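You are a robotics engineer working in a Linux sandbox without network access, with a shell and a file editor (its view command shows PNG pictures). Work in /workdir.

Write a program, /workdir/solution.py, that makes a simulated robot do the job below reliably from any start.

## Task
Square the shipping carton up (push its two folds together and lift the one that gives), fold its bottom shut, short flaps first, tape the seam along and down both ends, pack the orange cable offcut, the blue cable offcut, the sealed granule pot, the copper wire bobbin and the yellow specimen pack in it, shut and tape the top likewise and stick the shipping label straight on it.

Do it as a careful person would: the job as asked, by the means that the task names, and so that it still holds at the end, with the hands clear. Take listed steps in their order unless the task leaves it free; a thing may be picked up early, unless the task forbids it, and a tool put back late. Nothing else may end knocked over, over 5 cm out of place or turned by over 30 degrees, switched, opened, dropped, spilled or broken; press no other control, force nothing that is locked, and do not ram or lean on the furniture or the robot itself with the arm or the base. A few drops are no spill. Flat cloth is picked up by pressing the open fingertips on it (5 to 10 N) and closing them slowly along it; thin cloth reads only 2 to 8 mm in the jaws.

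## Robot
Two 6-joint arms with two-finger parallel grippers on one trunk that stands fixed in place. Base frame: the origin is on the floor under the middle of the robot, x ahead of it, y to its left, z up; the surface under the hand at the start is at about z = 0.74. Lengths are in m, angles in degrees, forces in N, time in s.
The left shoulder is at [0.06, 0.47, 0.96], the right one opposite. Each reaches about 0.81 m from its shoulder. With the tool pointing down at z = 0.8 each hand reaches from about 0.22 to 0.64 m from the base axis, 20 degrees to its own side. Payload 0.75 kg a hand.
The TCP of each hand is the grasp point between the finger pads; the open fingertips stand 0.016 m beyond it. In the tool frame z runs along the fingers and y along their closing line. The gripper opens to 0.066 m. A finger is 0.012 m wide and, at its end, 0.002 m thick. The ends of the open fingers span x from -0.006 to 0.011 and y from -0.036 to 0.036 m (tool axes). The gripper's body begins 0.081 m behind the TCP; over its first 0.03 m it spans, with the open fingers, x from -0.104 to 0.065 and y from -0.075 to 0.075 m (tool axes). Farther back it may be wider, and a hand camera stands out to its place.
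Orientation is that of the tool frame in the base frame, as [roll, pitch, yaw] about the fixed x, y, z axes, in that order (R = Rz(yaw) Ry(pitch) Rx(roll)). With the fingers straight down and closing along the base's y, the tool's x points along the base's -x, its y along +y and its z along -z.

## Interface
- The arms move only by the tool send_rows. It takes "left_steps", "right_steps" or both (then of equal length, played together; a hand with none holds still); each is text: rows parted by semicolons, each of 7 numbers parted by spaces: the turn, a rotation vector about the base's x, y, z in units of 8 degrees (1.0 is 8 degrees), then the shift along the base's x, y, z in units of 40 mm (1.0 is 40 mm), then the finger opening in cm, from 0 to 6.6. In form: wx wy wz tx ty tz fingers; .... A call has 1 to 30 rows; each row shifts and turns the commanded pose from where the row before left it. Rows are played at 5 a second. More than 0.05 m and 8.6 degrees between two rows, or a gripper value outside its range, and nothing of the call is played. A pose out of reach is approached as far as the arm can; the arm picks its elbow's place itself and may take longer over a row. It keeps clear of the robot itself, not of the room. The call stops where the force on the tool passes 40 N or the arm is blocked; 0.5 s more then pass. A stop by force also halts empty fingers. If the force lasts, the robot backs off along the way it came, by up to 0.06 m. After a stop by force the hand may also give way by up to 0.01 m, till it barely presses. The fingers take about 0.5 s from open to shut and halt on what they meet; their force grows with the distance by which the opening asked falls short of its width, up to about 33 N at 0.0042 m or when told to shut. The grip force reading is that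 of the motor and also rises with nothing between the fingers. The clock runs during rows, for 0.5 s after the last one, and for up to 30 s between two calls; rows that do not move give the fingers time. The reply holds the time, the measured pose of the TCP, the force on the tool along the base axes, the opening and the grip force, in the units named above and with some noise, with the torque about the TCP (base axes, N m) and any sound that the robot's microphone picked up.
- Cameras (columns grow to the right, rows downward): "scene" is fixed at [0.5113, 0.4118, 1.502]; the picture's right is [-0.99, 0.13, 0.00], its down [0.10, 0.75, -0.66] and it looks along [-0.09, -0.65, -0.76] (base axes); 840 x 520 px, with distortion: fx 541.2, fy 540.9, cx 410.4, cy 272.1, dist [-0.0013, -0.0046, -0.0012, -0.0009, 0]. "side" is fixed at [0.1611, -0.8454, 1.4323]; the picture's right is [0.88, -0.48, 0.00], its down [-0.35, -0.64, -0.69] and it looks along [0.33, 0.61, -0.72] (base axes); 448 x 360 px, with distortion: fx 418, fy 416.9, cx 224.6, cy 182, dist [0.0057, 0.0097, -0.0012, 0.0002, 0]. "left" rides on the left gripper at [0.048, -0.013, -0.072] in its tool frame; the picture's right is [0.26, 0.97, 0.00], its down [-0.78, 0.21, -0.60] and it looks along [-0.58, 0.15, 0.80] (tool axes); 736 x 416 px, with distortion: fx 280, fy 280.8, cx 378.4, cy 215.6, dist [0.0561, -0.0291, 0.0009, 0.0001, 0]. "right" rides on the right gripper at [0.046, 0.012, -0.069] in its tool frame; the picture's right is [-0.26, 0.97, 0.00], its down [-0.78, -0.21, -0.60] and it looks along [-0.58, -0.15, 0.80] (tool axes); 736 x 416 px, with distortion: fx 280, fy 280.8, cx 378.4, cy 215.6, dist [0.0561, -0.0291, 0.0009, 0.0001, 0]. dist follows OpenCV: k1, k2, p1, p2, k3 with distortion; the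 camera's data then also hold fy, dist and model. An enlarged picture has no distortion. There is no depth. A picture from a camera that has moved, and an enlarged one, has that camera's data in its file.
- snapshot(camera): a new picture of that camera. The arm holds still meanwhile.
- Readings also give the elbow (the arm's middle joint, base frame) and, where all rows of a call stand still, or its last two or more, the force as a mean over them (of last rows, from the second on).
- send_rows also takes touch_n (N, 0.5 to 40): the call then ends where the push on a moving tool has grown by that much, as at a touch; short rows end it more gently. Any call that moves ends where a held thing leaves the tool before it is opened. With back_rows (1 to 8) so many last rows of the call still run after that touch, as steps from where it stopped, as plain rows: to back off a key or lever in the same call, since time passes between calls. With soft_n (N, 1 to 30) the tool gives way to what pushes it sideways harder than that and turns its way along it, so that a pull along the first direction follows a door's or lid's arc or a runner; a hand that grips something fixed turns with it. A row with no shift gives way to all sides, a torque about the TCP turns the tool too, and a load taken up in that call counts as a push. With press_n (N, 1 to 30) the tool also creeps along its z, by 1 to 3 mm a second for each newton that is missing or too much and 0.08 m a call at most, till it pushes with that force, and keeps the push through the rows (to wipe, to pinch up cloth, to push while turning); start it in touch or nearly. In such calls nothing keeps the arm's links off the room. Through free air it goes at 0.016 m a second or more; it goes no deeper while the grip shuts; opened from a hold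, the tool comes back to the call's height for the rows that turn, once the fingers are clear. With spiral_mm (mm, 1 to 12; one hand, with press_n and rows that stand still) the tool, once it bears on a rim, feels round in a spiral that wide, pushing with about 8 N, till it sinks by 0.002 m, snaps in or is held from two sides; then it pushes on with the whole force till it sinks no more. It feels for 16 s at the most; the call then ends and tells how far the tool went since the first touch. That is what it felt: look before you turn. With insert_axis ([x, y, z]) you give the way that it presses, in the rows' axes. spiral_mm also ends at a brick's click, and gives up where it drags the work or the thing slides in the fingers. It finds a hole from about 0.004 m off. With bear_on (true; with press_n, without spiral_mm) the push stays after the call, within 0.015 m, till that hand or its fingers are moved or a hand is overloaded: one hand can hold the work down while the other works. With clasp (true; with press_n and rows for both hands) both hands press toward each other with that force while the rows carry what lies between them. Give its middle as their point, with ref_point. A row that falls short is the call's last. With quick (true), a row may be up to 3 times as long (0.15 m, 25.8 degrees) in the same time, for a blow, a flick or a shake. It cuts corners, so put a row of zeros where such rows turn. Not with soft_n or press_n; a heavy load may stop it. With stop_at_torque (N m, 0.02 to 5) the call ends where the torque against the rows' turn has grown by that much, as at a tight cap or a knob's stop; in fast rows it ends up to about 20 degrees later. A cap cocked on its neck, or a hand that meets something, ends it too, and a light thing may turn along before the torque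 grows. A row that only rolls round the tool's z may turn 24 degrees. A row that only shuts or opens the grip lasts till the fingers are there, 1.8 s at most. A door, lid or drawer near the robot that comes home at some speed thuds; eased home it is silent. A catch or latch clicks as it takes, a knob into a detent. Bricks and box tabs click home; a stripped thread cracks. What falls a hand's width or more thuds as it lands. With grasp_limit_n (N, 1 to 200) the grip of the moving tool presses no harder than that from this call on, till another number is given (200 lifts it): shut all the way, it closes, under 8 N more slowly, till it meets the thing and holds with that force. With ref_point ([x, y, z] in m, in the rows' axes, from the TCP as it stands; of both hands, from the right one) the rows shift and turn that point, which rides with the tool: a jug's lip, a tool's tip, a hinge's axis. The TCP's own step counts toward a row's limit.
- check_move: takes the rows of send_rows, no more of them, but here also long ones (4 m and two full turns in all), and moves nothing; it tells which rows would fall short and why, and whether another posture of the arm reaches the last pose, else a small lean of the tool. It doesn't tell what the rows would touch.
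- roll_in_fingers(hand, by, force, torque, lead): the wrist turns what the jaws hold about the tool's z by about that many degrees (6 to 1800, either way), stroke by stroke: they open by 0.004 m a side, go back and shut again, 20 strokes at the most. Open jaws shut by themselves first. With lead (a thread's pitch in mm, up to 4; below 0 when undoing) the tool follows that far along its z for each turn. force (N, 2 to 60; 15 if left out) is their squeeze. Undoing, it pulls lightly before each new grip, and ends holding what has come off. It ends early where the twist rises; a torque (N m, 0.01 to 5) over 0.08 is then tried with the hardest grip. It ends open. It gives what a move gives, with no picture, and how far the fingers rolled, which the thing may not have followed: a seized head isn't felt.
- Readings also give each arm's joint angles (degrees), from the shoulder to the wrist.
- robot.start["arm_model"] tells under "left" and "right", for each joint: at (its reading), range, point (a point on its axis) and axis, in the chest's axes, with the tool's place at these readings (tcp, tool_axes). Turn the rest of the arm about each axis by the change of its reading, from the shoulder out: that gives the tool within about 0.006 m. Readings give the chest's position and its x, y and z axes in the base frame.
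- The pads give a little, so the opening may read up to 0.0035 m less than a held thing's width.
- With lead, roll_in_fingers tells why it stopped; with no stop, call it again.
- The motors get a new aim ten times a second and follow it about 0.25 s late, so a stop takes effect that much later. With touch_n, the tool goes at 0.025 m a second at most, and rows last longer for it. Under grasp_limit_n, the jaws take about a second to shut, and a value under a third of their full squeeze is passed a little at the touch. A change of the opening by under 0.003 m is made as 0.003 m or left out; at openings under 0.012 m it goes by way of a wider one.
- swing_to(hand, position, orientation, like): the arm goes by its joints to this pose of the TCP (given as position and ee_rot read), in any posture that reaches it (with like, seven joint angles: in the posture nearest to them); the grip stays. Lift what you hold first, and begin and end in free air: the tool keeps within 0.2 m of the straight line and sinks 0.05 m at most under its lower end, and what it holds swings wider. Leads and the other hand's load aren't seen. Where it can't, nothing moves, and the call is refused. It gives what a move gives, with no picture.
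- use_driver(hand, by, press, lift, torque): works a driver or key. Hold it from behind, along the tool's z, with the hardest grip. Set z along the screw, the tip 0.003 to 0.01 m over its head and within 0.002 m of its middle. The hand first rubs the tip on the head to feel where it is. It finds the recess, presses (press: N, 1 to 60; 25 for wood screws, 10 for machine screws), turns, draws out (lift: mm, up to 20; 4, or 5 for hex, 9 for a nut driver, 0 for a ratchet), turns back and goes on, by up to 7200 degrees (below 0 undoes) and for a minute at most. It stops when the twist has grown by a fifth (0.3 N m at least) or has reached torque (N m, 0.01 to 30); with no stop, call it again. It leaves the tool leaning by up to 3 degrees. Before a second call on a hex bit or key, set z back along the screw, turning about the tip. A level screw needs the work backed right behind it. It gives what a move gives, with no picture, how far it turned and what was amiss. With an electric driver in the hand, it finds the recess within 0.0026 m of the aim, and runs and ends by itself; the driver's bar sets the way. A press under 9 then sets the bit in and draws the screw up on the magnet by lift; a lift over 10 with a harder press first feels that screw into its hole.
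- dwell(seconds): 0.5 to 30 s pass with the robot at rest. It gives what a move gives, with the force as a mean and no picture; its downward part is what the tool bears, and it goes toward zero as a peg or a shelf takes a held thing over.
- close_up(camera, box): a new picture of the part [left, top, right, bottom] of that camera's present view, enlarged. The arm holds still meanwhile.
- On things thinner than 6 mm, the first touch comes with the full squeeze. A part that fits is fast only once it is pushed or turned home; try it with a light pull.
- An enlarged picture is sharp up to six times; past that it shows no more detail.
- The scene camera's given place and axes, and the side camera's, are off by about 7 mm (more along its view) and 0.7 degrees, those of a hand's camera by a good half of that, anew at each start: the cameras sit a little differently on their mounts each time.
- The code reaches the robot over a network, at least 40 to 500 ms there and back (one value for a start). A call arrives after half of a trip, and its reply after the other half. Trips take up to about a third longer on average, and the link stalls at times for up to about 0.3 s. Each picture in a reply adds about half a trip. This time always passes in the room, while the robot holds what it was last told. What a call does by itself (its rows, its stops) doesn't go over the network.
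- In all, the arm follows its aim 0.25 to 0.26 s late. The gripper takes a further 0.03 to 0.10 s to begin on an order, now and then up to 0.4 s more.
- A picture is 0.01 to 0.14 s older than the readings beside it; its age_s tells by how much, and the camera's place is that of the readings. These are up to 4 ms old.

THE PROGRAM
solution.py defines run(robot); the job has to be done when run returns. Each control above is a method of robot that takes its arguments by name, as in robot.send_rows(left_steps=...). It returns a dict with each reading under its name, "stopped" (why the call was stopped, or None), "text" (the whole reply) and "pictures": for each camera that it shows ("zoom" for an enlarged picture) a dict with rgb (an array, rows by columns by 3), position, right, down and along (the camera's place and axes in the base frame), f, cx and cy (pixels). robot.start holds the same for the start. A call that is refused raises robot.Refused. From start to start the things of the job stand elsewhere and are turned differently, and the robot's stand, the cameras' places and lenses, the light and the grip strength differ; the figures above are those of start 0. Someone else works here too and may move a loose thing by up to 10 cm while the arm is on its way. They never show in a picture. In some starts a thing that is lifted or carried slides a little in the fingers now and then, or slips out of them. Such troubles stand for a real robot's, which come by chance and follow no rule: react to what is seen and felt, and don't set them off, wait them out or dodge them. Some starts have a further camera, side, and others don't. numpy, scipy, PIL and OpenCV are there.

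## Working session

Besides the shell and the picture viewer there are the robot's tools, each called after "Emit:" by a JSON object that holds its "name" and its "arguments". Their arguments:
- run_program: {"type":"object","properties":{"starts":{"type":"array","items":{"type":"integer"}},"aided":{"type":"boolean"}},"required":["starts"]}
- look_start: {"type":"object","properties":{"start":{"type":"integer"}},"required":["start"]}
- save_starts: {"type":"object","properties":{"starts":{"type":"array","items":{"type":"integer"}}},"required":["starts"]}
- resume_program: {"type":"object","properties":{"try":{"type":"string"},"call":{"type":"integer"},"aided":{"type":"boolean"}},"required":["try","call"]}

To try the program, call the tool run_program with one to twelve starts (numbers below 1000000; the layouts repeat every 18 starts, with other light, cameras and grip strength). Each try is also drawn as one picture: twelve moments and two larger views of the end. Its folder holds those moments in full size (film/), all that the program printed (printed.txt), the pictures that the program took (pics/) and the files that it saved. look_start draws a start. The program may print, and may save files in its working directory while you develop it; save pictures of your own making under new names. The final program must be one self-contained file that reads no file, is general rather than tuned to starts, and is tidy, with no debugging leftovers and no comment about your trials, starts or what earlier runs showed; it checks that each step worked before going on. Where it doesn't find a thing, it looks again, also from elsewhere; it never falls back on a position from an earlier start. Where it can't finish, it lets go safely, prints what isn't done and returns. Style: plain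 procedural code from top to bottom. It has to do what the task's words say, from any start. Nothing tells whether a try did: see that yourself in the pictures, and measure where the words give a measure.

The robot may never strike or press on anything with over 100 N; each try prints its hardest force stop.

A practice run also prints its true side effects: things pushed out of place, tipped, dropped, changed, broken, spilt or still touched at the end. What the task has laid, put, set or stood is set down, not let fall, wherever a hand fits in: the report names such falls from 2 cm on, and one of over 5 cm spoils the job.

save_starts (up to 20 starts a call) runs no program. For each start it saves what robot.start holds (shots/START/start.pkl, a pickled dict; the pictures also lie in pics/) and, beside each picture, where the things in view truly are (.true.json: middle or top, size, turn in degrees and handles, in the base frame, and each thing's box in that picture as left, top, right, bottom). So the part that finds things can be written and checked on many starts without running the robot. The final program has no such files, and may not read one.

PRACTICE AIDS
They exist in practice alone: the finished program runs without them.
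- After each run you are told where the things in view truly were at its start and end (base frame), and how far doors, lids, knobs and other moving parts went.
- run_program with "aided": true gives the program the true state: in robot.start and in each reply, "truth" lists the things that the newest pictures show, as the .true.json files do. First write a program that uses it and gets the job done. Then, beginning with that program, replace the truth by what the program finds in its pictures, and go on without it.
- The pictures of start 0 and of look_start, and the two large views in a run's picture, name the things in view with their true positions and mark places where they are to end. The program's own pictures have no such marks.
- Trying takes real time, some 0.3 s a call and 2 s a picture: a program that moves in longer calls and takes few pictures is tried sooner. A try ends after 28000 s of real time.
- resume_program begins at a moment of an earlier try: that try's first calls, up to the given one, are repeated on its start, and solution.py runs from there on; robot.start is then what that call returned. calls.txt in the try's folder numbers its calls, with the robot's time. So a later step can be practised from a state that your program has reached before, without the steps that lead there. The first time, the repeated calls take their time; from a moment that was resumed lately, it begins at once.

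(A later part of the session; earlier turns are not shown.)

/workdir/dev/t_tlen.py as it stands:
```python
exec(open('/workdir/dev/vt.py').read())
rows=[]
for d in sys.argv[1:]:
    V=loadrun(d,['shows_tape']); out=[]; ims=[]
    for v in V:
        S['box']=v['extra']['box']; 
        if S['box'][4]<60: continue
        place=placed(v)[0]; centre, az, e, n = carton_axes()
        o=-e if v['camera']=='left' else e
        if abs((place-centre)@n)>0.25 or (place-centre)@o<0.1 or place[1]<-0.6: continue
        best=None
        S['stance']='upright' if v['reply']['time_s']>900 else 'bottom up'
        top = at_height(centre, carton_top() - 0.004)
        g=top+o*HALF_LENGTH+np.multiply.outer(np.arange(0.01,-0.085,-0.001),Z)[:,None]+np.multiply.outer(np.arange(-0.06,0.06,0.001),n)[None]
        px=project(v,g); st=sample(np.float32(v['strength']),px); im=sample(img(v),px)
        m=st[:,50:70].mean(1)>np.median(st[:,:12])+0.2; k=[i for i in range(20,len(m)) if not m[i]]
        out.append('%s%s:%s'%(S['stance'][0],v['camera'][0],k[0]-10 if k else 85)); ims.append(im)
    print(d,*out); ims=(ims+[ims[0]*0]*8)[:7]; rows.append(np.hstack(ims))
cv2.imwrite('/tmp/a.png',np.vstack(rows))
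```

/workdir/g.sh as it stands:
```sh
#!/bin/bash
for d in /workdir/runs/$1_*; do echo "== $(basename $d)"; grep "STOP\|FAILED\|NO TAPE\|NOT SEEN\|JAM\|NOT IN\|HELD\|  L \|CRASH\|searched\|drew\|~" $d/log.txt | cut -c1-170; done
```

Emit:
{"name": "run_program", "arguments": {"starts": [175,193,149,138,148,135,140,142], "aided": true}}

```text
start 175: the program ran to its end; ended at 1347 s after 594 calls; force stops 1, the hardest at 40 N; side effects: none; picture: runs/117_start175/film.png
truly, at the start (base frame, m): shipping carton middle [0.252, -0.233, 0.742], turned -84.0 degrees; orange cable offcut middle [0.283, -0.049, 0.754], turned 163.0 degrees; shipping carton inside top [0.208, -0.237, 0.828], turned -84.0 degrees; blue cable offcut middle [0.274, 0.023, 0.752], turned -3.0 degrees; sealed granule pot middle [0.345, 0.084, 0.76], turned -93.0 degrees; copper wire bobbin middle [0.372, 0.156, 0.758], turned 124.0 degrees; yellow specimen pack middle [0.521, 0.168, 0.754], turned 126.0 degrees; shipping label middle [0.481, 0.005, 0.815], turned -105.0 degrees; shipping carton front top flap middle [0.346, -0.224, 0.742], turned to 0.0 degrees (shut 90.0, open 0.0); shipping carton back top flap middle [0.362, -0.393, 0.752], turned to 0.0 degrees (shut 90.0, open 0.0); shipping carton left top flap middle [0.338, -0.189, 0.749], turned to 0.0 degrees (shut 90.0, open 0.0); leaflet middle [0.601, -0.331, 0.873], turned -88.0 degrees; shipping carton right top flap middle [0.362, -0.428, 0.745], turned to -0.0 degrees (shut 90.0, open 0.0); shipping carton left wall middle [0.249, -0.198, 0.749], turned to 2.0 degrees (shut 90.0, open 0.0); shipping carton back wall middle [0.269, -0.402, 0.752], turned to 178.0 degrees (shut 90.0, open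 0.0); shipping carton right wall middle [0.272, -0.437, 0.745], turned to 2.0 degrees (shut 90.0, open 0.0)
truly, at the end (base frame, m): shipping carton middle [0.395, -0.15, 0.792], turned -61.0 degrees; orange cable offcut middle [0.352, -0.143, 0.761], turned 117.0 degrees; shipping carton inside top [0.32, -0.192, 0.748], turned -61.0 degrees; blue cable offcut middle [0.265, -0.193, 0.759], turned -60.0 degrees; sealed granule pot middle [0.321, -0.194, 0.763], turned 146.0 degrees; copper wire bobbin middle [0.313, -0.197, 0.801], turned -3.0 degrees; yellow specimen pack middle [0.288, -0.132, 0.761], turned -151.0 degrees; shipping label middle [0.342, -0.147, 0.845], turned -153.0 degrees; red tape gun middle [0.404, -0.665, 0.769], turned -11.0 degrees; shipping carton right top flap middle [0.358, -0.262, 0.838], turned to 90.9 degrees (shut 90.0, open 0.0); shipping carton right wall middle [0.379, -0.299, 0.792], turned to 89.4 degrees (shut 90.0, open 0.0); shipping carton back top flap middle [0.282, -0.215, 0.843], turned to 89.9 degrees (shut 90.0, open 0.0); shipping carton back wall middle [0.244, -0.236, 0.792], turned to 90.6 degrees (shut 90.0, open 0.0)
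truly, parts that move: shipping carton front top flap turns from 90 (shut) to 0 (open) degrees: 0 at the start, -3.4 to 90.4 on the way, 90.3 at the end; shipping carton back top flap turns from 90 (shut) to 0 (open) degrees: 0 at the start, -4.8 to 90.4 on the way, 89.9 at the end; shipping carton left top flap turns from 90 (shut) to 0 (open) degrees: 0 at the start, -23 to 137.1 on the way, 90.5 at the end; shipping carton right top flap turns from 90 (shut) to 0 (open) degrees: -0 at the start, -29.1 to 148.5 on the way, 90.9 at the end; shipping carton left wall turns from 90 (shut) to 0 (open) degrees: 2 at the start, 2 to 135 on the way, 89.4 at the end; shipping carton back wall turns from 90 (shut) to 0 (open) degrees: 178 at the start, 45 to 178 on the way, 90.6 at the end; shipping carton right wall turns from 90 (shut) to 0 (open) degrees: 2 at the start, 2 to 135 on the way, 89.4 at the end; shipping carton right bottom flap turns from 90 (shut) to 0 (open) degrees: -0 at the start, -29.9 to 147.6 on the way, 89.7 at the end

start 193: the program ran to its end; ended at 603 s after 238 calls; force stops 0; side effects: none; picture: runs/117_start193/film.png
truly, at the start (base frame, m): shipping carton middle [0.252, -0.233, 0.742], turned -84.0 degrees; orange cable offcut middle [0.283, -0.049, 0.754], turned 163.0 degrees; shipping carton inside top [0.208, -0.237, 0.828], turned -84.0 degrees; blue cable offcut middle [0.274, 0.023, 0.752], turned -3.0 degrees; sealed granule pot middle [0.345, 0.084, 0.76], turned -93.0 degrees; copper wire bobbin middle [0.372, 0.156, 0.758], turned 124.0 degrees; yellow specimen pack middle [0.521, 0.168, 0.754], turned 126.0 degrees; shipping label middle [0.481, 0.005, 0.815], turned -105.0 degrees;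 label feeder middle [0.506, -0.001, 0.777], turned -105.0 degrees; shipping carton back top flap middle [0.362, -0.393, 0.752], turned to 0.0 degrees (shut 90.0, open 0.0); shipping carton front top flap middle [0.346, -0.224, 0.742], turned to 0.0 degrees (shut 90.0, open 0.0); shipping carton left top flap middle [0.338, -0.189, 0.749], turned to 0.0 degrees (shut 90.0, open 0.0); shipping carton back wall middle [0.269, -0.402, 0.752], turned to 178.0 degrees (shut 90.0, open 0.0); shipping carton left wall middle [0.249, -0.198, 0.749], turned to 2.0 degrees (shut 90.0, open 0.0); shipping carton right top flap middle [0.362, -0.428, 0.745], turned to -0.0 degrees (shut 90.0, open 0.0); shipping carton back bottom flap middle [0.175, -0.411, 0.752], turned to 0.0 degrees (shut 90.0, open 0.0)
truly, at the end (base frame, m): shipping carton middle [0.261, -0.238, 0.876], turned -54.0 degrees; orange cable offcut middle [0.397, 0.232, 0.754], turned 162.0 degrees; shipping carton inside top [0.331, -0.186, 0.921], turned -54.0 degrees; blue cable offcut middle [0.374, 0.31, 0.752], turned -3.0 degrees; sealed granule pot middle [0.338, 0.129, 0.76], turned -91.0 degrees; copper wire bobbin middle [0.373, 0.157, 0.758], turned 122.0 degrees; yellow specimen pack middle [0.521, 0.168, 0.754], turned 126.0 degrees; shipping label middle [0.481, 0.005, 0.815], turned -105.0 degrees; red tape gun middle [0.227, -0.689, 0.767], turned 59.0 degrees; shipping carton right bottom flap middle [0.378, -0.25, 0.923], turned to 90.4 degrees (shut 90.0, open 0.0); shipping carton right wall middle [0.404, -0.285, 0.876], turned to 89.3 degrees (shut 90.0, open 0.0); shipping carton front bottom flap middle [0.296, -0.212, 0.927], turned to 90.2 degrees (shut 90.0, open 0.0); shipping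 carton right top flap middle [0.403, -0.286, 0.787], turned to 0.0 degrees (shut 90.0, open 0.0); shipping carton back bottom flap middle [0.367, -0.162, 0.927], turned to 90.3 degrees (shut 90.0, open 0.0); shipping carton front top flap middle [0.261, -0.237, 0.783], turned to 0.9 degrees (shut 90.0, open 0.0); shipping carton left wall middle [0.26, -0.089, 0.876], turned to 89.3 degrees (shut 90.0, open 0.0)
truly, parts that move: shipping carton back top flap turns from 90 (shut) to 0 (open) degrees: 0 at the start, 0 to 1.5 on the way, 0.7 at the end; shipping carton front top flap turns from 90 (shut) to 0 (open) degrees: 0 at the start, -2.1 to 1.7 on the way, 0.9 at the end; shipping carton left top flap turns from 90 (shut) to 0 (open) degrees: 0 at the start, 0 to 0 on the way, -0 at the end; shipping carton back wall turns from 90 (shut) to 0 (open) degrees: 178 at the start, 45 to 178 on the way, 90.7 at the end; shipping carton left wall turns from 90 (shut) to 0 (open) degrees: 2 at the start, 2 to 135 on the way, 89.3 at the end; shipping carton right top flap turns from 90 (shut) to 0 (open) degrees: -0 at the start, -0 to 0.1 on the way, 0 at the end; shipping carton back bottom flap turns from 90 (shut) to 0 (open) degrees: 0 at the start, 0 to 90.3 on the way, 90.3 at the end; shipping carton front bottom flap turns from 90 (shut) to 0 (open) degrees: 0 at the start, 0 to 90.3 on the way, 90.2 at the end

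start 149: the program ran to its end; ended at 1447 s after 594 calls; force stops 0; side effects: none; picture: runs/117_start149/film.png
truly, at the start (base frame, m): shipping carton middle [0.432, -0.089, 0.742], turned -94.0 degrees; orange cable offcut middle [0.364, 0.096, 0.754], turned -3.0 degrees; shipping carton inside top [0.388, -0.086, 0.828], turned -94.0 degrees; blue cable offcut middle [0.255, 0.135, 0.752], turned -87.0 degrees; sealed granule pot middle [0.334, 0.379, 0.76], turned -25.0 degrees; copper wire bobbin middle [0.379, 0.257, 0.758], turned -136.0 degrees; yellow specimen pack middle [0.446, 0.182, 0.754], turned 84.0 degrees; shipping label middle [0.559, 0.157, 0.815], turned -98.0 degrees; shipping carton left bottom flap middle [0.345, -0.048, 0.749], turned to 0.0 degrees (shut 90.0, open 0.0); shipping carton front bottom flap middle [0.339, -0.082, 0.742], turned to 0.0 degrees (shut 90.0, open 0.0); shipping carton left wall middle [0.435, -0.054, 0.749], turned to 2.0 degrees (shut 90.0, open 0.0); shipping carton back bottom flap middle [0.326, -0.252, 0.752], turned to 0.0 degrees (shut 90.0, open 0.0); shipping carton left top flap middle [0.525, -0.061, 0.749], turned to 0.0 degrees (shut 90.0, open 0.0); shipping carton back wall middle [0.42, -0.259, 0.752], turned to 178.0 degrees (shut 90.0, open 0.0); shipping carton right bottom flap middle [0.327, -0.287, 0.745], turned to -0.0 degrees (shut 90.0, open 0.0); shipping carton front top flap middle [0.526, -0.097, 0.742], turned to 0.0 degrees (shut 90.0, open 0.0)
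truly, at the end (base frame, m): shipping carton middle [0.416, -0.095, 0.792], turned -48.0 degrees; orange cable offcut middle [0.369, -0.104, 0.761], turned 133.0 degrees; shipping carton inside top [0.351, -0.153, 0.748], turned -48.0 degrees; blue cable offcut middle [0.296, -0.172, 0.759], turned 134.0 degrees; sealed granule pot middle [0.351, -0.157, 0.763], turned -139.0 degrees; copper wire bobbin middle [0.349, -0.16, 0.801], turned 139.0 degrees; yellow specimen pack middle [0.298, -0.106, 0.761], turned 42.0 degrees; shipping label middle [0.364, -0.104, 0.845], turned -139.0 degrees; red tape gun middle [0.508, -0.48, 0.769], turned 8.0 degrees; shipping carton right top flap middle [0.404, -0.212, 0.839], turned to 90.7 degrees (shut 90.0, open 0.0); shipping carton back top flap middle [0.319, -0.183, 0.843], turned to 89.9 degrees (shut 90.0, open 0.0); shipping carton back wall middle [0.287, -0.212, 0.792], turned to 90.5 degrees (shut 90.0, open 0.0)
truly, parts that move: shipping carton left bottom flap turns from 90 (shut) to 0 (open) degrees: 0 at the start, -28.8 to 143.5 on the way, 89.7 at the end; shipping carton front bottom flap turns from 90 (shut) to 0 (open) degrees: 0 at the start, 0 to 90.4 on the way, 90 at the end; shipping carton left wall turns from 90 (shut) to 0 (open) degrees: 2 at the start, 2 to 135 on the way, 89.5 at the end; shipping carton back bottom flap turns from 90 (shut) to 0 (open) degrees: 0 at the start, 0 to 90.3 on the way, 90 at the end; shipping carton left top flap turns from 90 (shut) to 0 (open) degrees: 0 at the start, -25.6 to 137.1 on the way, 90.2 at the end; shipping carton back wall turns from 90 (shut) to 0 (open) degrees: 178 at the start, 45 to 178 on the way, 90.5 at the end; shipping carton right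 bottom flap turns from 90 (shut) to 0 (open) degrees: -0 at the start, -32.1 to 146.6 on the way, 89.7 at the end; shipping carton front top flap turns from 90 (shut) to 0 (open) degrees: 0 at the start, -2.2 to 90.4 on the way, 90.3 at the end

start 138: the program ran to its end; ended at 1375 s after 550 calls; force stops 0; side effects: none; picture: runs/117_start138/film.png
truly, at the start (base frame, m): shipping carton middle [0.41, -0.072, 0.742], turned -80.0 degrees; orange cable offcut middle [0.327, 0.117, 0.754], turned 1.0 degrees; shipping carton inside top [0.366, -0.079, 0.828], turned -80.0 degrees; blue cable offcut middle [0.312, 0.172, 0.752], turned -3.0 degrees; sealed granule pot middle [0.27, 0.345, 0.76], turned 177.0 degrees; copper wire bobbin middle [0.368, 0.313, 0.758], turned 9.0 degrees; yellow specimen pack middle [0.452, 0.335, 0.754], turned 7.0 degrees; shipping label middle [0.462, 0.169, 0.815], turned -96.0 degrees; label feeder middle [0.488, 0.167, 0.777], turned -96.0 degrees; shipping carton left bottom flap middle [0.316, -0.052, 0.749], turned to 0.0 degrees (shut 90.0, open 0.0); shipping carton front bottom flap middle [0.318, -0.088, 0.742], turned to 0.0 degrees (shut 90.0, open 0.0); shipping carton left wall middle [0.404, -0.037, 0.749], turned to 2.0 degrees (shut 90.0, open 0.0); shipping carton back bottom flap middle [0.346, -0.255, 0.752], turned to 0.0 degrees (shut 90.0, open 0.0); shipping carton left top flap middle [0.493, -0.022, 0.749], turned to 0.0 degrees (shut 90.0, open 0.0); shipping carton front top flap middle [0.503, -0.056, 0.742], turned to 0.0 degrees (shut 90.0, open 0.0); shipping carton back wall middle [0.438, -0.239, 0.752], turned to 178.0 degrees (shut 90.0, open 0.0)
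truly, at the end (base frame, m): shipping carton middle [0.425, -0.111, 0.792], turned -50.0 degrees; orange cable offcut middle [0.382, -0.11, 0.761], turned -50.0 degrees; shipping carton inside top [0.358, -0.166, 0.748], turned -50.0 degrees; blue cable offcut middle [0.302, -0.176, 0.759], turned -49.0 degrees; sealed granule pot middle [0.357, -0.166, 0.763], turned 61.0 degrees; copper wire bobbin middle [0.356, -0.168, 0.801], turned -105.0 degrees; yellow specimen pack middle [0.312, -0.111, 0.761], turned 39.0 degrees; shipping label middle [0.372, -0.119, 0.845], turned -143.0 degrees; red tape gun middle [0.499, -0.489, 0.769], turned 11.0 degrees; label feeder middle [0.488, 0.167, 0.777], turned -96.0 degrees; shipping carton right top flap middle [0.409, -0.228, 0.839], turned to 90.7 degrees (shut 90.0, open 0.0); shipping carton back top flap middle [0.327, -0.197, 0.843], turned to 89.9 degrees (shut 90.0, open 0.0); shipping carton back wall middle [0.294, -0.224, 0.792], turned to 91.3 degrees (shut 90.0, open 0.0); shipping carton right wall middle [0.437, -0.261, 0.792], turned to 88.7 degrees (shut 90.0, open 0.0)
truly, parts that move: shipping carton left bottom flap turns from 90 (shut) to 0 (open) degrees: 0 at the start, -27.9 to 144.5 on the way, 89.7 at the end; shipping carton front bottom flap turns from 90 (shut) to 0 (open) degrees: 0 at the start, 0 to 90.3 on the way, 90 at the end; shipping carton left wall turns from 90 (shut) to 0 (open) degrees: 2 at the start, 2 to 135 on the way, 88.7 at the end; shipping carton back bottom flap turns from 90 (shut) to 0 (open) degrees: 0 at the start, 0 to 90.3 on the way, 90 at the end; shipping carton left top flap turns from 90 (shut) to 0 (open) degrees: 0 at the start, 0 to 137 on the way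, 90.1 at the end; shipping carton front top flap turns from 90 (shut) to 0 (open) degrees: 0 at the start, -5 to 90.4 on the way, 90.3 at the end; shipping carton back wall turns from 90 (shut) to 0 (open) degrees: 178 at the start, 45 to 178 on the way, 91.3 at the end; shipping carton right bottom flap turns from 90 (shut) to 0 (open) degrees: -0 at the start, -33.3 to 148.2 on the way, 89.7 at the end

start 148: the program ran to its end; ended at 1446 s after 586 calls; force stops 0; side effects: none; picture: runs/117_start148/film.png
truly, at the start (base frame, m): shipping carton middle [0.389, -0.189, 0.742], turned -69.0 degrees; orange cable offcut middle [0.416, 0.021, 0.754], turned 178.0 degrees; shipping carton inside top [0.347, -0.205, 0.828], turned -69.0 degrees; blue cable offcut middle [0.347, 0.099, 0.752], turned -3.0 degrees; sealed granule pot middle [0.447, 0.284, 0.76], turned -5.0 degrees; copper wire bobbin middle [0.384, 0.203, 0.758], turned -173.0 degrees; yellow specimen pack middle [0.263, 0.245, 0.754], turned 167.0 degrees; shipping label middle [0.552, 0.039, 0.815], turned -86.0 degrees; shipping carton left wall middle [0.376, -0.156, 0.749], turned to 2.0 degrees (shut 90.0, open 0.0); shipping carton left bottom flap middle [0.292, -0.188, 0.749], turned to 0.0 degrees (shut 90.0, open 0.0); shipping carton front bottom flap middle [0.301, -0.223, 0.742], turned to 0.0 degrees (shut 90.0, open 0.0); shipping carton left top flap middle [0.46, -0.124, 0.749], turned to 0.0 degrees (shut 90.0, open 0.0); shipping carton front top flap middle [0.477, -0.155, 0.742], turned to 0.0 degrees (shut 90.0, open 0.0); shipping carton back wall middle [0.45, -0.347, 0.752], turned to 178.0 degrees (shut 90.0, open 0.0); shipping carton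 back bottom flap middle [0.362, -0.381, 0.752], turned to 0.0 degrees (shut 90.0, open 0.0); shipping carton back top flap middle [0.538, -0.314, 0.752], turned to 0.0 degrees (shut 90.0, open 0.0)
truly, at the end (base frame, m): shipping carton middle [0.41, -0.099, 0.792], turned -49.0 degrees; orange cable offcut middle [0.364, -0.103, 0.761], turned -51.0 degrees; shipping carton inside top [0.345, -0.155, 0.748], turned -49.0 degrees; blue cable offcut middle [0.288, -0.169, 0.759], turned -50.0 degrees; sealed granule pot middle [0.347, -0.161, 0.763], turned -37.0 degrees; copper wire bobbin middle [0.35, -0.161, 0.801], turned 104.0 degrees; yellow specimen pack middle [0.295, -0.104, 0.761], turned -138.0 degrees; shipping label middle [0.36, -0.112, 0.845], turned -139.0 degrees; red tape gun middle [0.482, -0.585, 0.769], turned -3.0 degrees; shipping carton right top flap middle [0.396, -0.217, 0.839], turned to 90.6 degrees (shut 90.0, open 0.0); shipping carton back top flap middle [0.313, -0.186, 0.843], turned to 89.9 degrees (shut 90.0, open 0.0); shipping carton back wall middle [0.281, -0.214, 0.792], turned to 91.2 degrees (shut 90.0, open 0.0); shipping carton right wall middle [0.425, -0.249, 0.792], turned to 88.8 degrees (shut 90.0, open 0.0)
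truly, parts that move: shipping carton left wall turns from 90 (shut) to 0 (open) degrees: 2 at the start, 2 to 135 on the way, 88.8 at the end; shipping carton left bottom flap turns from 90 (shut) to 0 (open) degrees: 0 at the start, -29 to 144.5 on the way, 89.7 at the end; shipping carton front bottom flap turns from 90 (shut) to 0 (open) degrees: 0 at the start, 0 to 90.3 on the way, 90 at the end; shipping carton left top flap turns from 90 (shut) to 0 (open) degrees: 0 at the start, -28.7 to 137 on the way, 90.1 at the end; shipping carton front top flap turns from 90 (shut) to 0 (open) degrees: 0 at the start, -1.9 to 90.3 on the way, 90.3 at the end; shipping carton back wall turns from 90 (shut) to 0 (open) degrees: 178 at the start, 45 to 178 on the way, 91.2 at the end; shipping carton back bottom flap turns from 90 (shut) to 0 (open) degrees: 0 at the start, 0 to 90.3 on the way, 90 at the end; shipping carton back top flap turns from 90 (shut) to 0 (open) degrees: 0 at the start, -6.5 to 90.3 on the way, 89.9 at the end

start 135: the program ran to its end; ended at 1475 s after 602 calls; force stops 0; side effects: none; picture: runs/117_start135/film.png
truly, at the start (base frame, m): shipping carton middle [0.42, -0.266, 0.742], turned -82.0 degrees; orange cable offcut middle [0.316, -0.094, 0.754], turned 11.0 degrees; shipping carton inside top [0.376, -0.272, 0.828], turned -82.0 degrees; blue cable offcut middle [0.381, 0.009, 0.752], turned -168.0 degrees; sealed granule pot middle [0.254, 0.07, 0.76], turned 144.0 degrees; copper wire bobbin middle [0.339, 0.16, 0.758], turned -112.0 degrees; yellow specimen pack middle [0.46, 0.145, 0.754], turned -30.0 degrees; shipping label middle [0.531, -0.001, 0.815], turned -116.0 degrees; shipping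 carton back wall middle [0.443, -0.435, 0.752], turned to 178.0 degrees (shut 90.0, open 0.0); shipping carton back bottom flap middle [0.35, -0.447, 0.752], turned to 0.0 degrees (shut 90.0, open 0.0); label feeder middle [0.555, -0.012, 0.777], turned -116.0 degrees; shipping carton right wall middle [0.447, -0.47, 0.745], turned to 2.0 degrees (shut 90.0, open 0.0); shipping carton right bottom flap middle [0.358, -0.481, 0.745], turned to -0.0 degrees (shut 90.0, open 0.0); shipping carton front bottom flap middle [0.327, -0.279, 0.742], turned to 0.0 degrees (shut 90.0, open 0.0); shipping carton left wall middle [0.416, -0.231, 0.749], turned to 2.0 degrees (shut 90.0, open 0.0); shipping carton left bottom flap middle [0.326, -0.243, 0.749], turned to 0.0 degrees (shut 90.0, open 0.0)
truly, at the end (base frame, m): shipping carton middle [0.415, -0.093, 0.792], turned -49.0 degrees; orange cable offcut middle [0.369, -0.102, 0.761], turned -49.0 degrees; shipping carton inside top [0.35, -0.15, 0.748], turned -49.0 degrees; blue cable offcut middle [0.291, -0.169, 0.759], turned 128.0 degrees; sealed granule pot middle [0.346, -0.159, 0.763], turned 32.0 degrees; copper wire bobbin middle [0.349, -0.154, 0.801], turned 168.0 degrees; yellow specimen pack middle [0.296, -0.101, 0.761], turned 43.0 degrees; shipping label middle [0.362, -0.106, 0.845], turned -140.0 degrees; red tape gun middle [0.431, -0.67, 0.769], turned -13.0 degrees; shipping carton right top flap middle [0.402, -0.21, 0.838], turned to 91.9 degrees (shut 90.0, open 0.0); shipping carton back top flap middle [0.318, -0.18, 0.843], turned to 89.9 degrees (shut 90.0, open 0.0); shipping carton back wall middle [0.285, -0.208, 0.792], turned to 90.4 degrees (shut 90.0, open 0.0)
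truly, parts that move: shipping carton back wall turns from 90 (shut) to 0 (open) degrees: 178 at the start, 45 to 178 on the way, 90.4 at the end; shipping carton back bottom flap turns from 90 (shut) to 0 (open) degrees: 0 at the start, 0 to 90.3 on the way, 90 at the end; shipping carton right wall turns from 90 (shut) to 0 (open) degrees: 2 at the start, 2 to 135 on the way, 89.6 at the end; shipping carton right bottom flap turns from 90 (shut) to 0 (open) degrees: -0 at the start, -33.4 to 148.1 on the way, 89.7 at the end; shipping carton front bottom flap turns from 90 (shut) to 0 (open) degrees: 0 at the start, -0.2 to 90.3 on the way, 90 at the end; shipping carton left wall turns from 90 (shut) to 0 (open) degrees: 2 at the start, 2 to 135 on the way, 89.6 at the end; shipping carton left bottom flap turns from 90 (shut) to 0 (open) degrees: 0 at the start, -29.6 to 144.4 on the way, 89.7 at the end; shipping carton right top flap turns from 90 (shut) to 0 (open) degrees: -0 at the start, -30.5 to 150.8 on the way, 91.9 at the end

start 140: the program ran to its end; ended at 1563 s after 617 calls; force stops 0; side effects: none; picture: runs/117_start140/film.png
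truly, at the start (base frame, m): shipping carton middle [0.44, -0.215, 0.742], turned -90.0 degrees; orange cable offcut middle [0.375, -0.04, 0.754], turned 0.0 degrees; shipping carton inside top [0.395, -0.215, 0.828], turned -90.0 degrees; blue cable offcut middle [0.375, 0.02, 0.752], turned 0.0 degrees; sealed granule pot middle [0.378, 0.122, 0.76], turned 159.0 degrees; copper wire bobbin middle [0.504, 0.208, 0.758], turned 161.0 degrees; yellow specimen pack middle [0.51, 0.115, 0.754], turned -90.0 degrees; shipping label middle [0.56, 0.0, 0.815], turned -90.0 degrees; shipping carton left bottom flap middle [0.35, -0.18, 0.749], turned to 0.0 degrees (shut 90.0, open 0.0); shipping carton front bottom flap middle [0.346, -0.215, 0.742], turned to 0.0 degrees (shut 90.0, open 0.0); shipping carton left wall middle [0.44, -0.18, 0.749], turned to 2.0 degrees (shut 90.0, open 0.0); shipping carton back bottom flap middle [0.346, -0.385, 0.752], turned to 0.0 degrees (shut 90.0, open 0.0); shipping carton back wall middle [0.44, -0.385, 0.752], turned to 178.0 degrees (shut 90.0, open 0.0); shipping carton left top flap middle [0.53, -0.18, 0.749], turned to 0.0 degrees (shut 90.0, open 0.0); shipping carton front top flap middle [0.534, -0.215, 0.742], turned to 0.0 degrees (shut 90.0, open 0.0); shipping carton right bottom flap middle [0.35, -0.42, 0.745], turned to -0.0 degrees (shut 90.0, open 0.0)
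truly, at the end (base frame, m): shipping carton middle [0.432, -0.103, 0.792], turned -49.0 degrees; orange cable offcut middle [0.387, -0.109, 0.761], turned -49.0 degrees; shipping carton inside top [0.366, -0.16, 0.748], turned -49.0 degrees; blue cable offcut middle [0.312, -0.176, 0.759], turned -49.0 degrees; sealed granule pot middle [0.369, -0.164, 0.763], turned 48.0 degrees; copper wire bobbin middle [0.364, -0.167, 0.801], turned 52.0 degrees; yellow specimen pack middle [0.319, -0.109, 0.761], turned -138.0 degrees; shipping label middle [0.382, -0.114, 0.845], turned -143.0 degrees; red tape gun middle [0.469, -0.628, 0.769], turned 12.0 degrees; shipping carton right top flap middle [0.417, -0.221, 0.838], turned to 91.0 degrees (shut 90.0, open 0.0); shipping carton back top flap middle [0.334, -0.19, 0.843], turned to 89.9 degrees (shut 90.0, open 0.0)
truly, parts that move: shipping carton left bottom flap turns from 90 (shut) to 0 (open) degrees: 0 at the start, -28.3 to 144.6 on the way, 89.7 at the end; shipping carton front bottom flap turns from 90 (shut) to 0 (open) degrees: 0 at the start, 0 to 90.3 on the way, 90 at the end; shipping carton left wall turns from 90 (shut) to 0 (open) degrees: 2 at the start, 2 to 135 on the way, 89.2 at the end; shipping carton back bottom flap turns from 90 (shut) to 0 (open) degrees: 0 at the start, 0 to 90.3 on the way, 90 at the end; shipping carton back wall turns from 90 (shut) to 0 (open) degrees: 178 at the start, 45 to 178 on the way, 90.8 at the end; shipping carton left top flap turns from 90 (shut) to 0 (open) degrees: 0 at the start, -27.4 to 137 on the way, 90.3 at the end; shipping carton front top flap turns from 90 (shut) to 0 (open) degrees: 0 at the start, -1.3 to 90.4 on the way, 90.3 at the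 end; shipping carton right bottom flap turns from 90 (shut) to 0 (open) degrees: -0 at the start, -31.5 to 148.3 on the way, 89.7 at the end

start 142: the program ran to its end; ended at 1607 s after 654 calls; force stops 0; side effects: none; picture: runs/117_start142/film.png
truly, at the start (base frame, m): shipping carton middle [0.44, -0.218, 0.742], turned -87.0 degrees; orange cable offcut middle [0.407, -0.047, 0.754], turned -12.0 degrees; shipping carton inside top [0.395, -0.22, 0.828], turned -87.0 degrees; blue cable offcut middle [0.409, 0.024, 0.752], turned 2.0 degrees; sealed granule pot middle [0.503, 0.194, 0.76], turned 69.0 degrees; copper wire bobbin middle [0.434, 0.096, 0.758], turned -79.0 degrees; yellow specimen pack middle [0.318, 0.114, 0.754], turned -62.0 degrees; shipping label middle [0.571, 0.021, 0.815], turned -56.0 degrees; shipping carton left bottom flap middle [0.348, -0.187, 0.749], turned to 0.0 degrees (shut 90.0, open 0.0); shipping carton front bottom flap middle [0.346, -0.223, 0.742], turned to 0.0 degrees (shut 90.0, open 0.0); shipping carton back bottom flap middle [0.353, -0.392, 0.752], turned to 0.0 degrees (shut 90.0, open 0.0); shipping carton left wall middle [0.438, -0.183, 0.749], turned to 2.0 degrees (shut 90.0, open 0.0); shipping carton back wall middle [0.447, -0.388, 0.752], turned to 178.0 degrees (shut 90.0, open 0.0); shipping carton right bottom flap middle [0.359, -0.427, 0.745], turned to -0.0 degrees (shut 90.0, open 0.0); shipping carton right wall middle [0.449, -0.423, 0.745], turned to 2.0 degrees (shut 90.0, open 0.0); shipping carton left top flap middle [0.528, -0.179, 0.749], turned to 0.0 degrees (shut 90.0, open 0.0)
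truly, at the end (base frame, m): shipping carton middle [0.437, -0.098, 0.792], turned -49.0 degrees; orange cable offcut middle [0.39, -0.104, 0.761], turned -50.0 degrees; shipping carton inside top [0.372, -0.155, 0.748], turned -49.0 degrees; blue cable offcut middle [0.313, -0.17, 0.759], turned -52.0 degrees; sealed granule pot middle [0.369, -0.163, 0.763], turned -41.0 degrees; copper wire bobbin middle [0.369, -0.16, 0.801], turned -157.0 degrees; yellow specimen pack middle [0.317, -0.102, 0.761], turned 42.0 degrees; shipping label middle [0.381, -0.104, 0.845], turned -141.0 degrees; shipping carton right top flap middle [0.424, -0.215, 0.839], turned to 90.6 degrees (shut 90.0, open 0.0); shipping carton back top flap middle [0.34, -0.184, 0.843], turned to 89.9 degrees (shut 90.0, open 0.0)
truly, parts that move: shipping carton left bottom flap turns from 90 (shut) to 0 (open) degrees: 0 at the start, -28.9 to 144.2 on the way, 89.7 at the end; shipping carton front bottom flap turns from 90 (shut) to 0 (open) degrees: 0 at the start, 0 to 90.3 on the way, 90 at the end; shipping carton back bottom flap turns from 90 (shut) to 0 (open) degrees: 0 at the start, 0 to 90.3 on the way, 90 at the end; shipping carton left wall turns from 90 (shut) to 0 (open) degrees: 2 at the start, 2 to 135 on the way, 89.6 at the end; shipping carton back wall turns from 90 (shut) to 0 (open) degrees: 178 at the start, 45 to 178 on the way, 90.4 at the end; shipping carton right bottom flap turns from 90 (shut) to 0 (open) degrees: -0 at the start, -34.9 to 146.7 on the way, 89.7 at the end; shipping carton right wall turns from 90 (shut) to 0 (open) degrees: 2 at the start, 2 to 135 on the way, 89.6 at the end; shipping carton left top flap turns from 90 (shut) to 0 (open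) degrees: 0 at the start, -27.8 to 137 on the way, 90.1 at the end
```

```bash
cd /workdir && ./g.sh 117; python3 dev/t_tlen.py $(ls runs | grep ^117_)
```

```text
== 117_start135
    ~ 211 snap
    ~ 550 rip, snap, rip
    ~ 551 rip, snap
  HELD 578 (-63, 90) -1 3 1 34 18 55/76
   L [0.362, -0.106, 0.845] off -1.0 tilt 0 [0.844, 0.845]
== 117_start138
    ~ 164 snap
    ~ 498 rip, snap, rip
    ~ 499 rip, snap
  HELD 526 (-63, 90) 4 0 2 21 9 60/66
   L [0.372, -0.119, 0.845] off -3.0 tilt 0 [0.844, 0.845]
== 117_start140
    ~ 205 snap
    ~ 565 rip, snap, rip
    ~ 566 snap
  HELD 593 (-63, 90) 0 0 4 19 9 63/69
   L [0.382, -0.114, 0.845] off -4.0 tilt 0 [0.844, 0.845]
== 117_start142
  NOT SEEN 99 lying
    ~ 236 snap
    ~ 601 rip, snap, rip
    ~ 602 snap
  STOP 627 ['travel:777', 'take_label:1803'] left: row 27 (row 27: the arm is stretched; short by 0.002 m and 7.0 degrees)
  HELD 631 (-63, -90) 3 1 3 28 14 52/67
   L [0.381, -0.104, 0.845] off -2.0 tilt 0 [0.844, 0.845]
== 117_start148
    ~ 199 snap
    ~ 534 rip, rip, snap, rip
    ~ 535 rip, snap
  HELD 562 (-63, 90) -1 4 0 35 18 48/82
   L [0.36, -0.112, 0.845] off 0.0 tilt 0 [0.844, 0.845]
== 117_start149
  STOP 38 ['touch:253', 'take:957'] left: row 10 (row 10: the arm would meet the robot's body; short by 0.004 m and 0.0 degree
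    ~ 194 snap
    ~ 524 snap, rip, snap, rip, rip, rip
    ~ 541 rip, snap, rip
    ~ 542 snap
  HELD 569 (-63, 90) 1 1 1 31 16 53/80
   L [0.364, -0.104, 0.845] off -1.0 tilt 0 [0.844, 0.845]
== 117_start175
  STOP 69 ['drag_flat:1286', 'drag_flat:2054'] stopped in row 7 (right hand): F passed its limit at 40 N (the readings are from after the
    ~ 203 snap
  STOP 293 ['touch:253', 'put_in:1728'] right: row 1 (row 1: joint 6 at its end; short by 0.004 m and 1.0 degrees)
    ~ 542 rip, snap, rip
    ~ 543 snap
  HELD 570 (-63, 90) 1 0 2 21 9 59/66
   L [0.342, -0.147, 0.845] off -2.0 tilt 0 [0.844, 0.845]
== 117_start193
    ~ 193 snap
    ~ 196 thud
  STOP 196 ['travel:777', 'put_gun_down:1579'] stopped in row 14 (right hand): the held thing left the tool; the commanded pose is now th
FAILED pics 235 the tape gun was not found
117_start135 bl:57 br:58 bl:63 bl:10 ul:85 ur:85
117_start138 bl:56 br:57 bl:85 bl:10 ul:85 ur:85
117_start140 bl:59 br:57 bl:85 bl:85 ul:85 ur:85
117_start142 bl:56 br:53 bl:85 bl:10 ul:85 ur:85
117_start148 bl:58 br:55 bl:85 bl:10 ul:85 ur:85
117_start149 bl:57 br:55 bl:85 bl:10 ul:85 ur:85
117_start175 bl:55 br:57 bl:63 bl:10 ul:85 ur:85
117_start193Traceback (most recent call last):
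  File "/workdir/dev/t_tlen.py", line 18, in <module>
    print(d,*out); ims=(ims+[ims[0]*0]*8)[:7]; rows.append(np.hstack(ims))
                             ~~~^^^
IndexError: list index out of range
```

```bash
cd /workdir && python3 dev/t_tlen.py $(ls runs | grep ^117_ | grep -v 193) >/dev/null; ./g.sh 107 | grep -v HELD | head -24; grep -n "tape_seam" runs/117_start135/trace.txt | tail -9 | cut -c1-150; sed -n '/MARK dragged/,/MARK opened/p' runs/117_start142/log.txt | cut -c1-120; grep "open_flat\|press_flat" runs/117_start142/trace.txt | grep -v settle | cut -c1-160
```

```text
== 107_start100
    ~ 180 snap
  STOP 251 ['touch:248', 'put_in:1677'] right: row 2 (row 2: joint 6 at its end; short by 0.005 m and 1.0 degrees)
  STOP 407 ['settle:258', 'carry_to:1365'] left: row 2 (row 2: the arm is stretched; short by 0.011 m and 1.0 degrees)
    ~ 487 rip, snap, rip
    ~ 488 snap
   L [0.365, -0.114, 0.845] off -1.0 tilt 0 [0.844, 0.845]
== 107_start103
    ~ 194 snap
  NOT SEEN 233 bottom up
FAILED pics 233 the carton was not found
== 107_start105
  searched copper wire bobbin
  STOP 182 ['take_gun:1520', 'tape_up:1633'] stopped in row 5 (right hand): the held thing left the tool; the commanded pose is now the
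    ~ 226 snap
    ~ 549 snap, rip, snap, rip, rip, rip, rip
    ~ 566 rip, snap, rip
    ~ 567 snap
  STOP 590 ['travel:755', 'take_label:1752'] left: row 26 (row 26: the arm is stretched; short by 0.001 m and 7.0 degrees)
   L [0.381, -0.114, 0.845] off -2.0 tilt 0 [0.844, 0.845]
== 107_start107
    ~ 180 snap
    ~ 516 rip, snap, rip
    ~ 517 snap
444:544 t1303 roll:1619<tape_seam:1648<tape_up:1686 r(175 82 958) e(-3 0 -5) F(3 -9 -3) g21.9
445:545 t1306 travel:777<hold_down:1625<tape_seam:1649 l(348 -113 926) e(-2 1 2) F(-7 10 0) g0.0
446:546 t1310 hold_down:1626<tape_seam:1649<tape_up:1686 l(352 -121 852) e(2 -6 36) F(-3 5 20) g0.0
447:547 t1313 roll:1619<tape_seam:1650<tape_up:1686 r(174 81 926) e(-4 -1 -6) F(-1 1 -1) g21.9
448:548 t1315 roll:1619<tape_wall:1632<tape_seam:1651 r(185 78 923) e(-3 0 -9) F(-4 18 -8) g21.9
450:549 t1316 roll:1619<tape_wall:1632<tape_seam:1651 r(187 71 928) e(-9 2 -4) F(-7 20 -8) g22.3
451:550 t1320 roll:1619<tape_wall:1635<tape_seam:1651 r(189 66 894) e(-11 1 -2) F(-5 7 0) g23.0
452:551 t1327 roll:1619<tape_seam:1652<tape_up:1686 r(227 27 1095) e(-2 4 -5) F(-1 2 -8) g22.5
453:552 t1329 tape_seam:1653<tape_up:1686 l(470 -9 913) e(0 0 -3) F(-9 6 0) g0.0
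MARK dragged call 75 t= 151.9
  NOT SEEN 99 lying
MARK cleared call 108 t= 258.3
goal [  0.34  -0.3  -90.  ]
  FLAT 342 -280 -89.3 true 345 -285 -90.0
  FLAT 339 -303 -89.5 true 342 -309 -90.0
MARK dragged call 117 t= 271.4
  BOX 134 lying 345 -265 -90 4 0 1 0 0 257/315
   T  C(346 -275 742) yaw-90 W=94
MARK opened call 135 t= 342.9
76 t155 travel:777<open_flat:1306<square_up:1869 l(329 -74 752) e(-8 8 -14) F(-6 10 4) g0.0 r(341 -520 768) e(-3 3 -2) F(-4 3 3) g13.1
79 t158 open_flat:1308<square_up:1869 l(338 -83 741) e(2 -1 3) F(-6 9 5) g0.0 r(345 -525 747) e(1 -2 5) F(-11 1 21) g11.2
80 t161 open_flat:1310<square_up:1869 l(338 -92 741) e(1 3 4) F(-10 21 10) g0.0 r(345 -506 748) e(1 -10 2) F(4 -16 -1) g11.8
82 t169 open_flat:1326<square_up:1869 r(345 -391 902) e(2 -4 3) F(4 -6 5) g13.3
83 t171 open_flat:1327<square_up:1869 l(337 -92 741) e(0 3 -7) F(8 -8 -8) g0.0 r(344 -383 905) e(1 -4 2) F(0 0 -4) g31.5
84 t175 open_flat:1328<square_up:1869 l(342 -144 743) e(4 4 -5) F(-5 14 4) g0.0 r(345 -381 911) e(4 -8 4) F(-2 -6 -3) g31.0
85 t177 open_flat:1332<square_up:1869 r(345 -381 911) e(4 -8 4) F(1 -4 -2) g31.0
86 t179 open_flat:1333<square_up:1869 l(338 7 885) e(2 -5 6) F(5 -8 -3) g0.0
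87 t184 open_flat:1334<square_up:1869 r(341 -289 861) e(1 -4 0) F(-6 -4 2) g31.7
89 t214 open_flat:1336<square_up:1869 r(341 -396 916) e(0 -5 0) F(6 0 -2) g31.7
90 t217 open_flat:1337<square_up:1869 r(343 -426 955) e(2 -5 0) F(1 0 -6) g31.7
91 t222 travel:777<sees_carton:1140<open_flat:1339 l(360 -46 1027) e(4 -8 4) F(-8 11 -4) g65.9 r(327 -456 1063) e(4 -3 1) F(1 0 -5) g65.7
94 t226 travel:777<sees_carton:1140<open_flat:1339 l(259 -54 1026) e(0 -1 2) F(6 -15 4) g65.9 r(389 -384 1031) e(1 0 -2) F(-6 -3 -4) g65.7
97 t230 travel:777<sees_carton:1140<open_flat:1339 l(336 -36 1022) e(0 2 -2) F(-8 13 -5) g65.9 r(215 -466 1019) e(-3 -1 4) F(4 -1 2) g65.7
100 t237 travel:777<press_flat:1297<square_up:1871 l(271 301 1076) e(0 1 12) F(5 -4 2) g65.9 r(341 -261 937) e(2 0 -4) F(-6 -5 -2) g65.7
102 t245 press_flat:1298<square_up:1871 r(336 -401 753) e(-5 -1 6) F(0 0 16) g65.5
103 t247 press_flat:1299<square_up:1871 r(339 -402 831) e(-2 -1 4) F(-1 -1 -6) g65.7
118 t274 travel:777<open_flat:1306<square_up:1869 l(329 -75 753) e(-8 9 -13) F(-5 8 4) g0.0 r(341 -524 771) e(0 1 1) F(-5 3 3) g12.5
120 t277 open_flat:1308<square_up:1869 l(340 -86 742) e(2 -1 4) F(-2 3 3) g0.0 r(340 -525 747) e(-1 0 5) F(-9 0 20) g10.8
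121 t280 open_flat:1310<square_up:1869 l(339 -94 741) e(2 4 4) F(-10 22 11) g0.0 r(339 -507 747) e(-2 -8 1) F(2 -15 1) g11.2
123 t288 open_flat:1326<square_up:1869 r(339 -390 902) e(1 -3 5) F(4 -7 10) g13.1
124 t290 open_flat:1327<square_up:1869 l(336 -94 742) e(-2 4 -6) F(6 -10 -8) g0.0 r(338 -382 903) e(0 -2 0) F(0 -1 -5) g31.5
125 t294 open_flat:1328<square_up:1869 l(341 -146 744) e(3 4 -6) F(-4 11 4) g0.0 r(341 -381 910) e(1 -6 3) F(-4 -4 -3) g31.0
126 t295 open_flat:1332<square_up:1869 r(340 -381 909) e(0 -5 3) F(0 -4 6) g31.2
127 t298 open_flat:1333<square_up:1869 l(339 6 883) e(2 -4 3) F(6 -8 -3) g0.0
128 t302 open_flat:1334<square_up:1869 r(339 -290 862) e(0 -3 2) F(-6 -6 8) g31.5
130 t333 open_flat:1336<square_up:1869 r(338 -396 913) e(-2 -3 -2) F(8 2 -2) g31.7
131 t336 open_flat:1337<square_up:1869 r(340 -426 954) e(0 -3 -1) F(1 1 -6) g31.7
132 t340 travel:777<sees_carton:1140<open_flat:1339 l(359 -48 1025) e(4 -8 1) F(-10 16 -8) g65.9 r(324 -457 1063) e(3 -2 1) F(1 0 -4) g65.7
```

View /tmp/a.png

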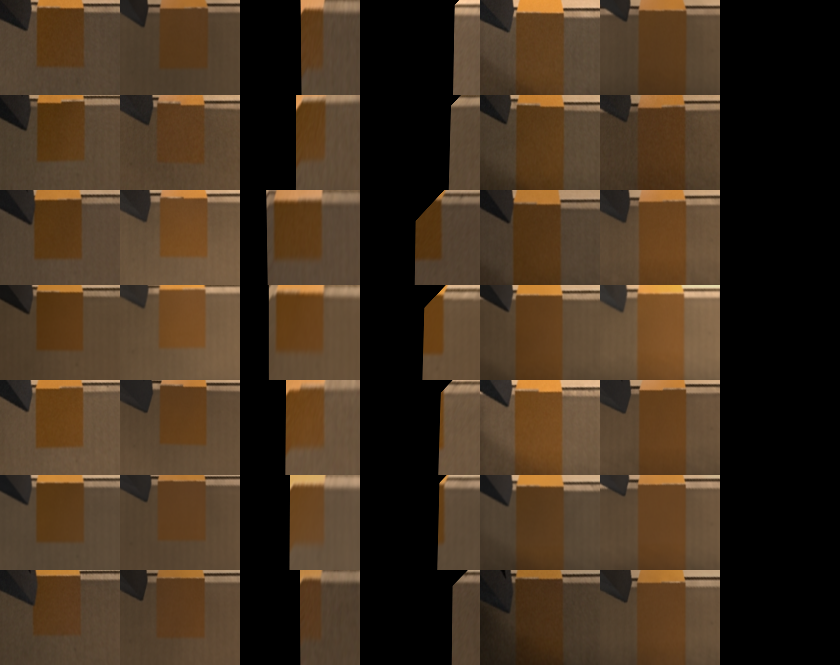

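```bash
cd /workdir && grep "drag_flat" runs/117_start175/trace.txt | cut -c1-170; grep FLAT runs/117_start175/log.txt; sed -n '/^19[0-9] /,$p' runs/117_start193/trace.txt | cut -c1-170 | head -24; ls runs/117_start193/pics/*.png | tail -16 | sed 's#.*/##' | tr '\n' ' '; cd runs/117_start193/pics; python3 -c "
import cv2,numpy as np,glob
f=sorted(glob.glob('*.png'))[-15:]
f=[f[-1]]+f[:5]
ims=[cv2.resize(cv2.imread(x),(640,362)) for x in f]
cv2.imwrite('/tmp/a.png',np.vstack([np.hstack(ims[i:i+2]) for i in (0,2,4)]))"
```

```text
68 t130 travel:777<drag_flat:1285<drag_flat:2054 r(288 -302 781) e(-2 -1 2) F(-5 -4 2) g65.9
69 t132 drag_flat:1286<drag_flat:2054<square_up:1868 r(298 -297 755) e(0 0 0) F(7 5 2) g65.9 STOP stopped in row 7 (right hand): the force on the tool passed its limit 
70 t133 drag_flat:1287<drag_flat:2054<square_up:1868 r(297 -297 755) e(-1 0 0) F(7 4 2) g65.9
71 t134 drag_flat:1288<drag_flat:2054<square_up:1868 r(292 -300 812) e(-5 -3 -3) F(-1 0 -7) g65.9
74 t139 travel:777<drag_flat:1285<drag_flat:2054 r(295 -300 777) e(-3 -5 -2) F(-4 -4 3) g65.9
75 t142 drag_flat:1286<drag_flat:2054<square_up:1868 r(358 -280 755) e(0 4 7) F(-15 -5 23) g65.7
76 t143 drag_flat:1287<drag_flat:2054<square_up:1868 r(358 -280 755) e(1 8 7) F(0 8 14) g65.1
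77 t144 drag_flat:1288<drag_flat:2054<square_up:1868 r(356 -289 805) e(-1 -1 -4) F(-1 0 -7) g65.9
  FLAT 263 -317 -84.7 true 261 -318 -84.0
  FLAT 271 -312 -84.6 true 269 -313 -84.0
  FLAT 332 -300 -87.0 true 329 -300 -87.0
190 t506 roll:1619<tape_wall:1632<tape_seam:1651 r(177 58 1006) e(-8 1 -9) F(-5 22 -5) g21.6
   rip x1
191 t507 roll:1619<tape_wall:1632<tape_seam:1651 r(178 54 1007) e(-10 1 -7) F(-6 24 -5) g21.8
   rip x1
192 t511 roll:1619<tape_wall:1635<tape_seam:1651 r(179 49 973) e(-12 0 -5) F(-4 6 0) g22.1
193 t518 roll:1619<tape_seam:1652<tape_up:1686 r(208 13 1182) e(-7 6 -3) F(-1 0 -10) g22.1
194 t520 tape_seam:1653<tape_up:1686 l(456 -41 994) e(-1 2 -1) F(-12 11 -3) g0.0
196 t531 travel:777<put_gun_down:1579<tape_up:1687 r(360 -673 940) e(0 0 0) F(-2 1 -2) g0.0 STOP stopped in row 14 (right hand): the held thing left the tool; the comm
198 t540 travel:777<look_from:810<take_gun:1555 r(310 -682 997) e(1 -1 -1) F(-6 6 -4) g66.1
200 t546 travel:777<search:851<take_gun:1556 l(268 302 1086) e(-2 1 22) F(6 -5 2) g66.1
201 t548 travel:777<look_from:810<search:852 r(283 -634 1035) e(1 1 0) F(6 -5 3) g66.1
203 t549 travel:777<search:851<take_gun:1556 l(270 301 1065) e(0 1 1) F(6 -5 4) g66.1
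204 t551 travel:777<look_from:810<search:852 r(383 -521 1034) e(-2 -1 -1) F(-8 1 -5) g66.1
206 t553 travel:777<search:851<take_gun:1556 l(269 299 1065) e(-1 -1 1) F(-3 4 -5) g66.1
207 t556 travel:777<look_from:810<search:852 r(325 -642 1090) e(2 1 1) F(-7 4 -6) g66.1
209 t558 travel:777<search:851<take_gun:1556 l(272 301 1063) e(2 1 -1) F(1 -2 4) g66.1
210 t562 travel:777<look_from:810<search:852 r(308 -378 981) e(-4 0 1) F(1 0 5) g66.1
212 t563 travel:777<search:851<take_gun:1556 l(268 298 1064) e(-2 -2 0) F(-1 1 -5) g66.1
213 t566 travel:777<look_from:810<search:852 r(218 -643 995) e(2 2 1) F(-2 6 -3) g66.1
215 t568 travel:777<search:851<take_gun:1556 l(272 300 1065) e(2 0 1) F(5 -6 4) g66.1
216 t571 travel:777<look_from:810<search:852 r(337 -492 938) e(-2 -3 -1) F(-6 1 -1) g66.1
218 t573 travel:777<search:851<take_gun:1556 l(269 302 1062) e(-1 1 -2) F(6 -3 2) g66.1
219 t575 travel:777<look_from:810<search:852 r(237 -622 1039) e(2 1 -1) F(1 -1 -6) g66.1
221 t576 travel:777<search:851<take_gun:1556 l(270 298 1065) e(0 -1 1) F(-1 1 -3) g66.1
190_right.png 205_left.png 241_right.png 244_right.png 247_right.png 250_right.png 253_right.png 256_right.png 260_right.png 263_right.png 266_right.png 269_right.png 272_right.png 275_right.png 279_right.png 280_scene.png 
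```

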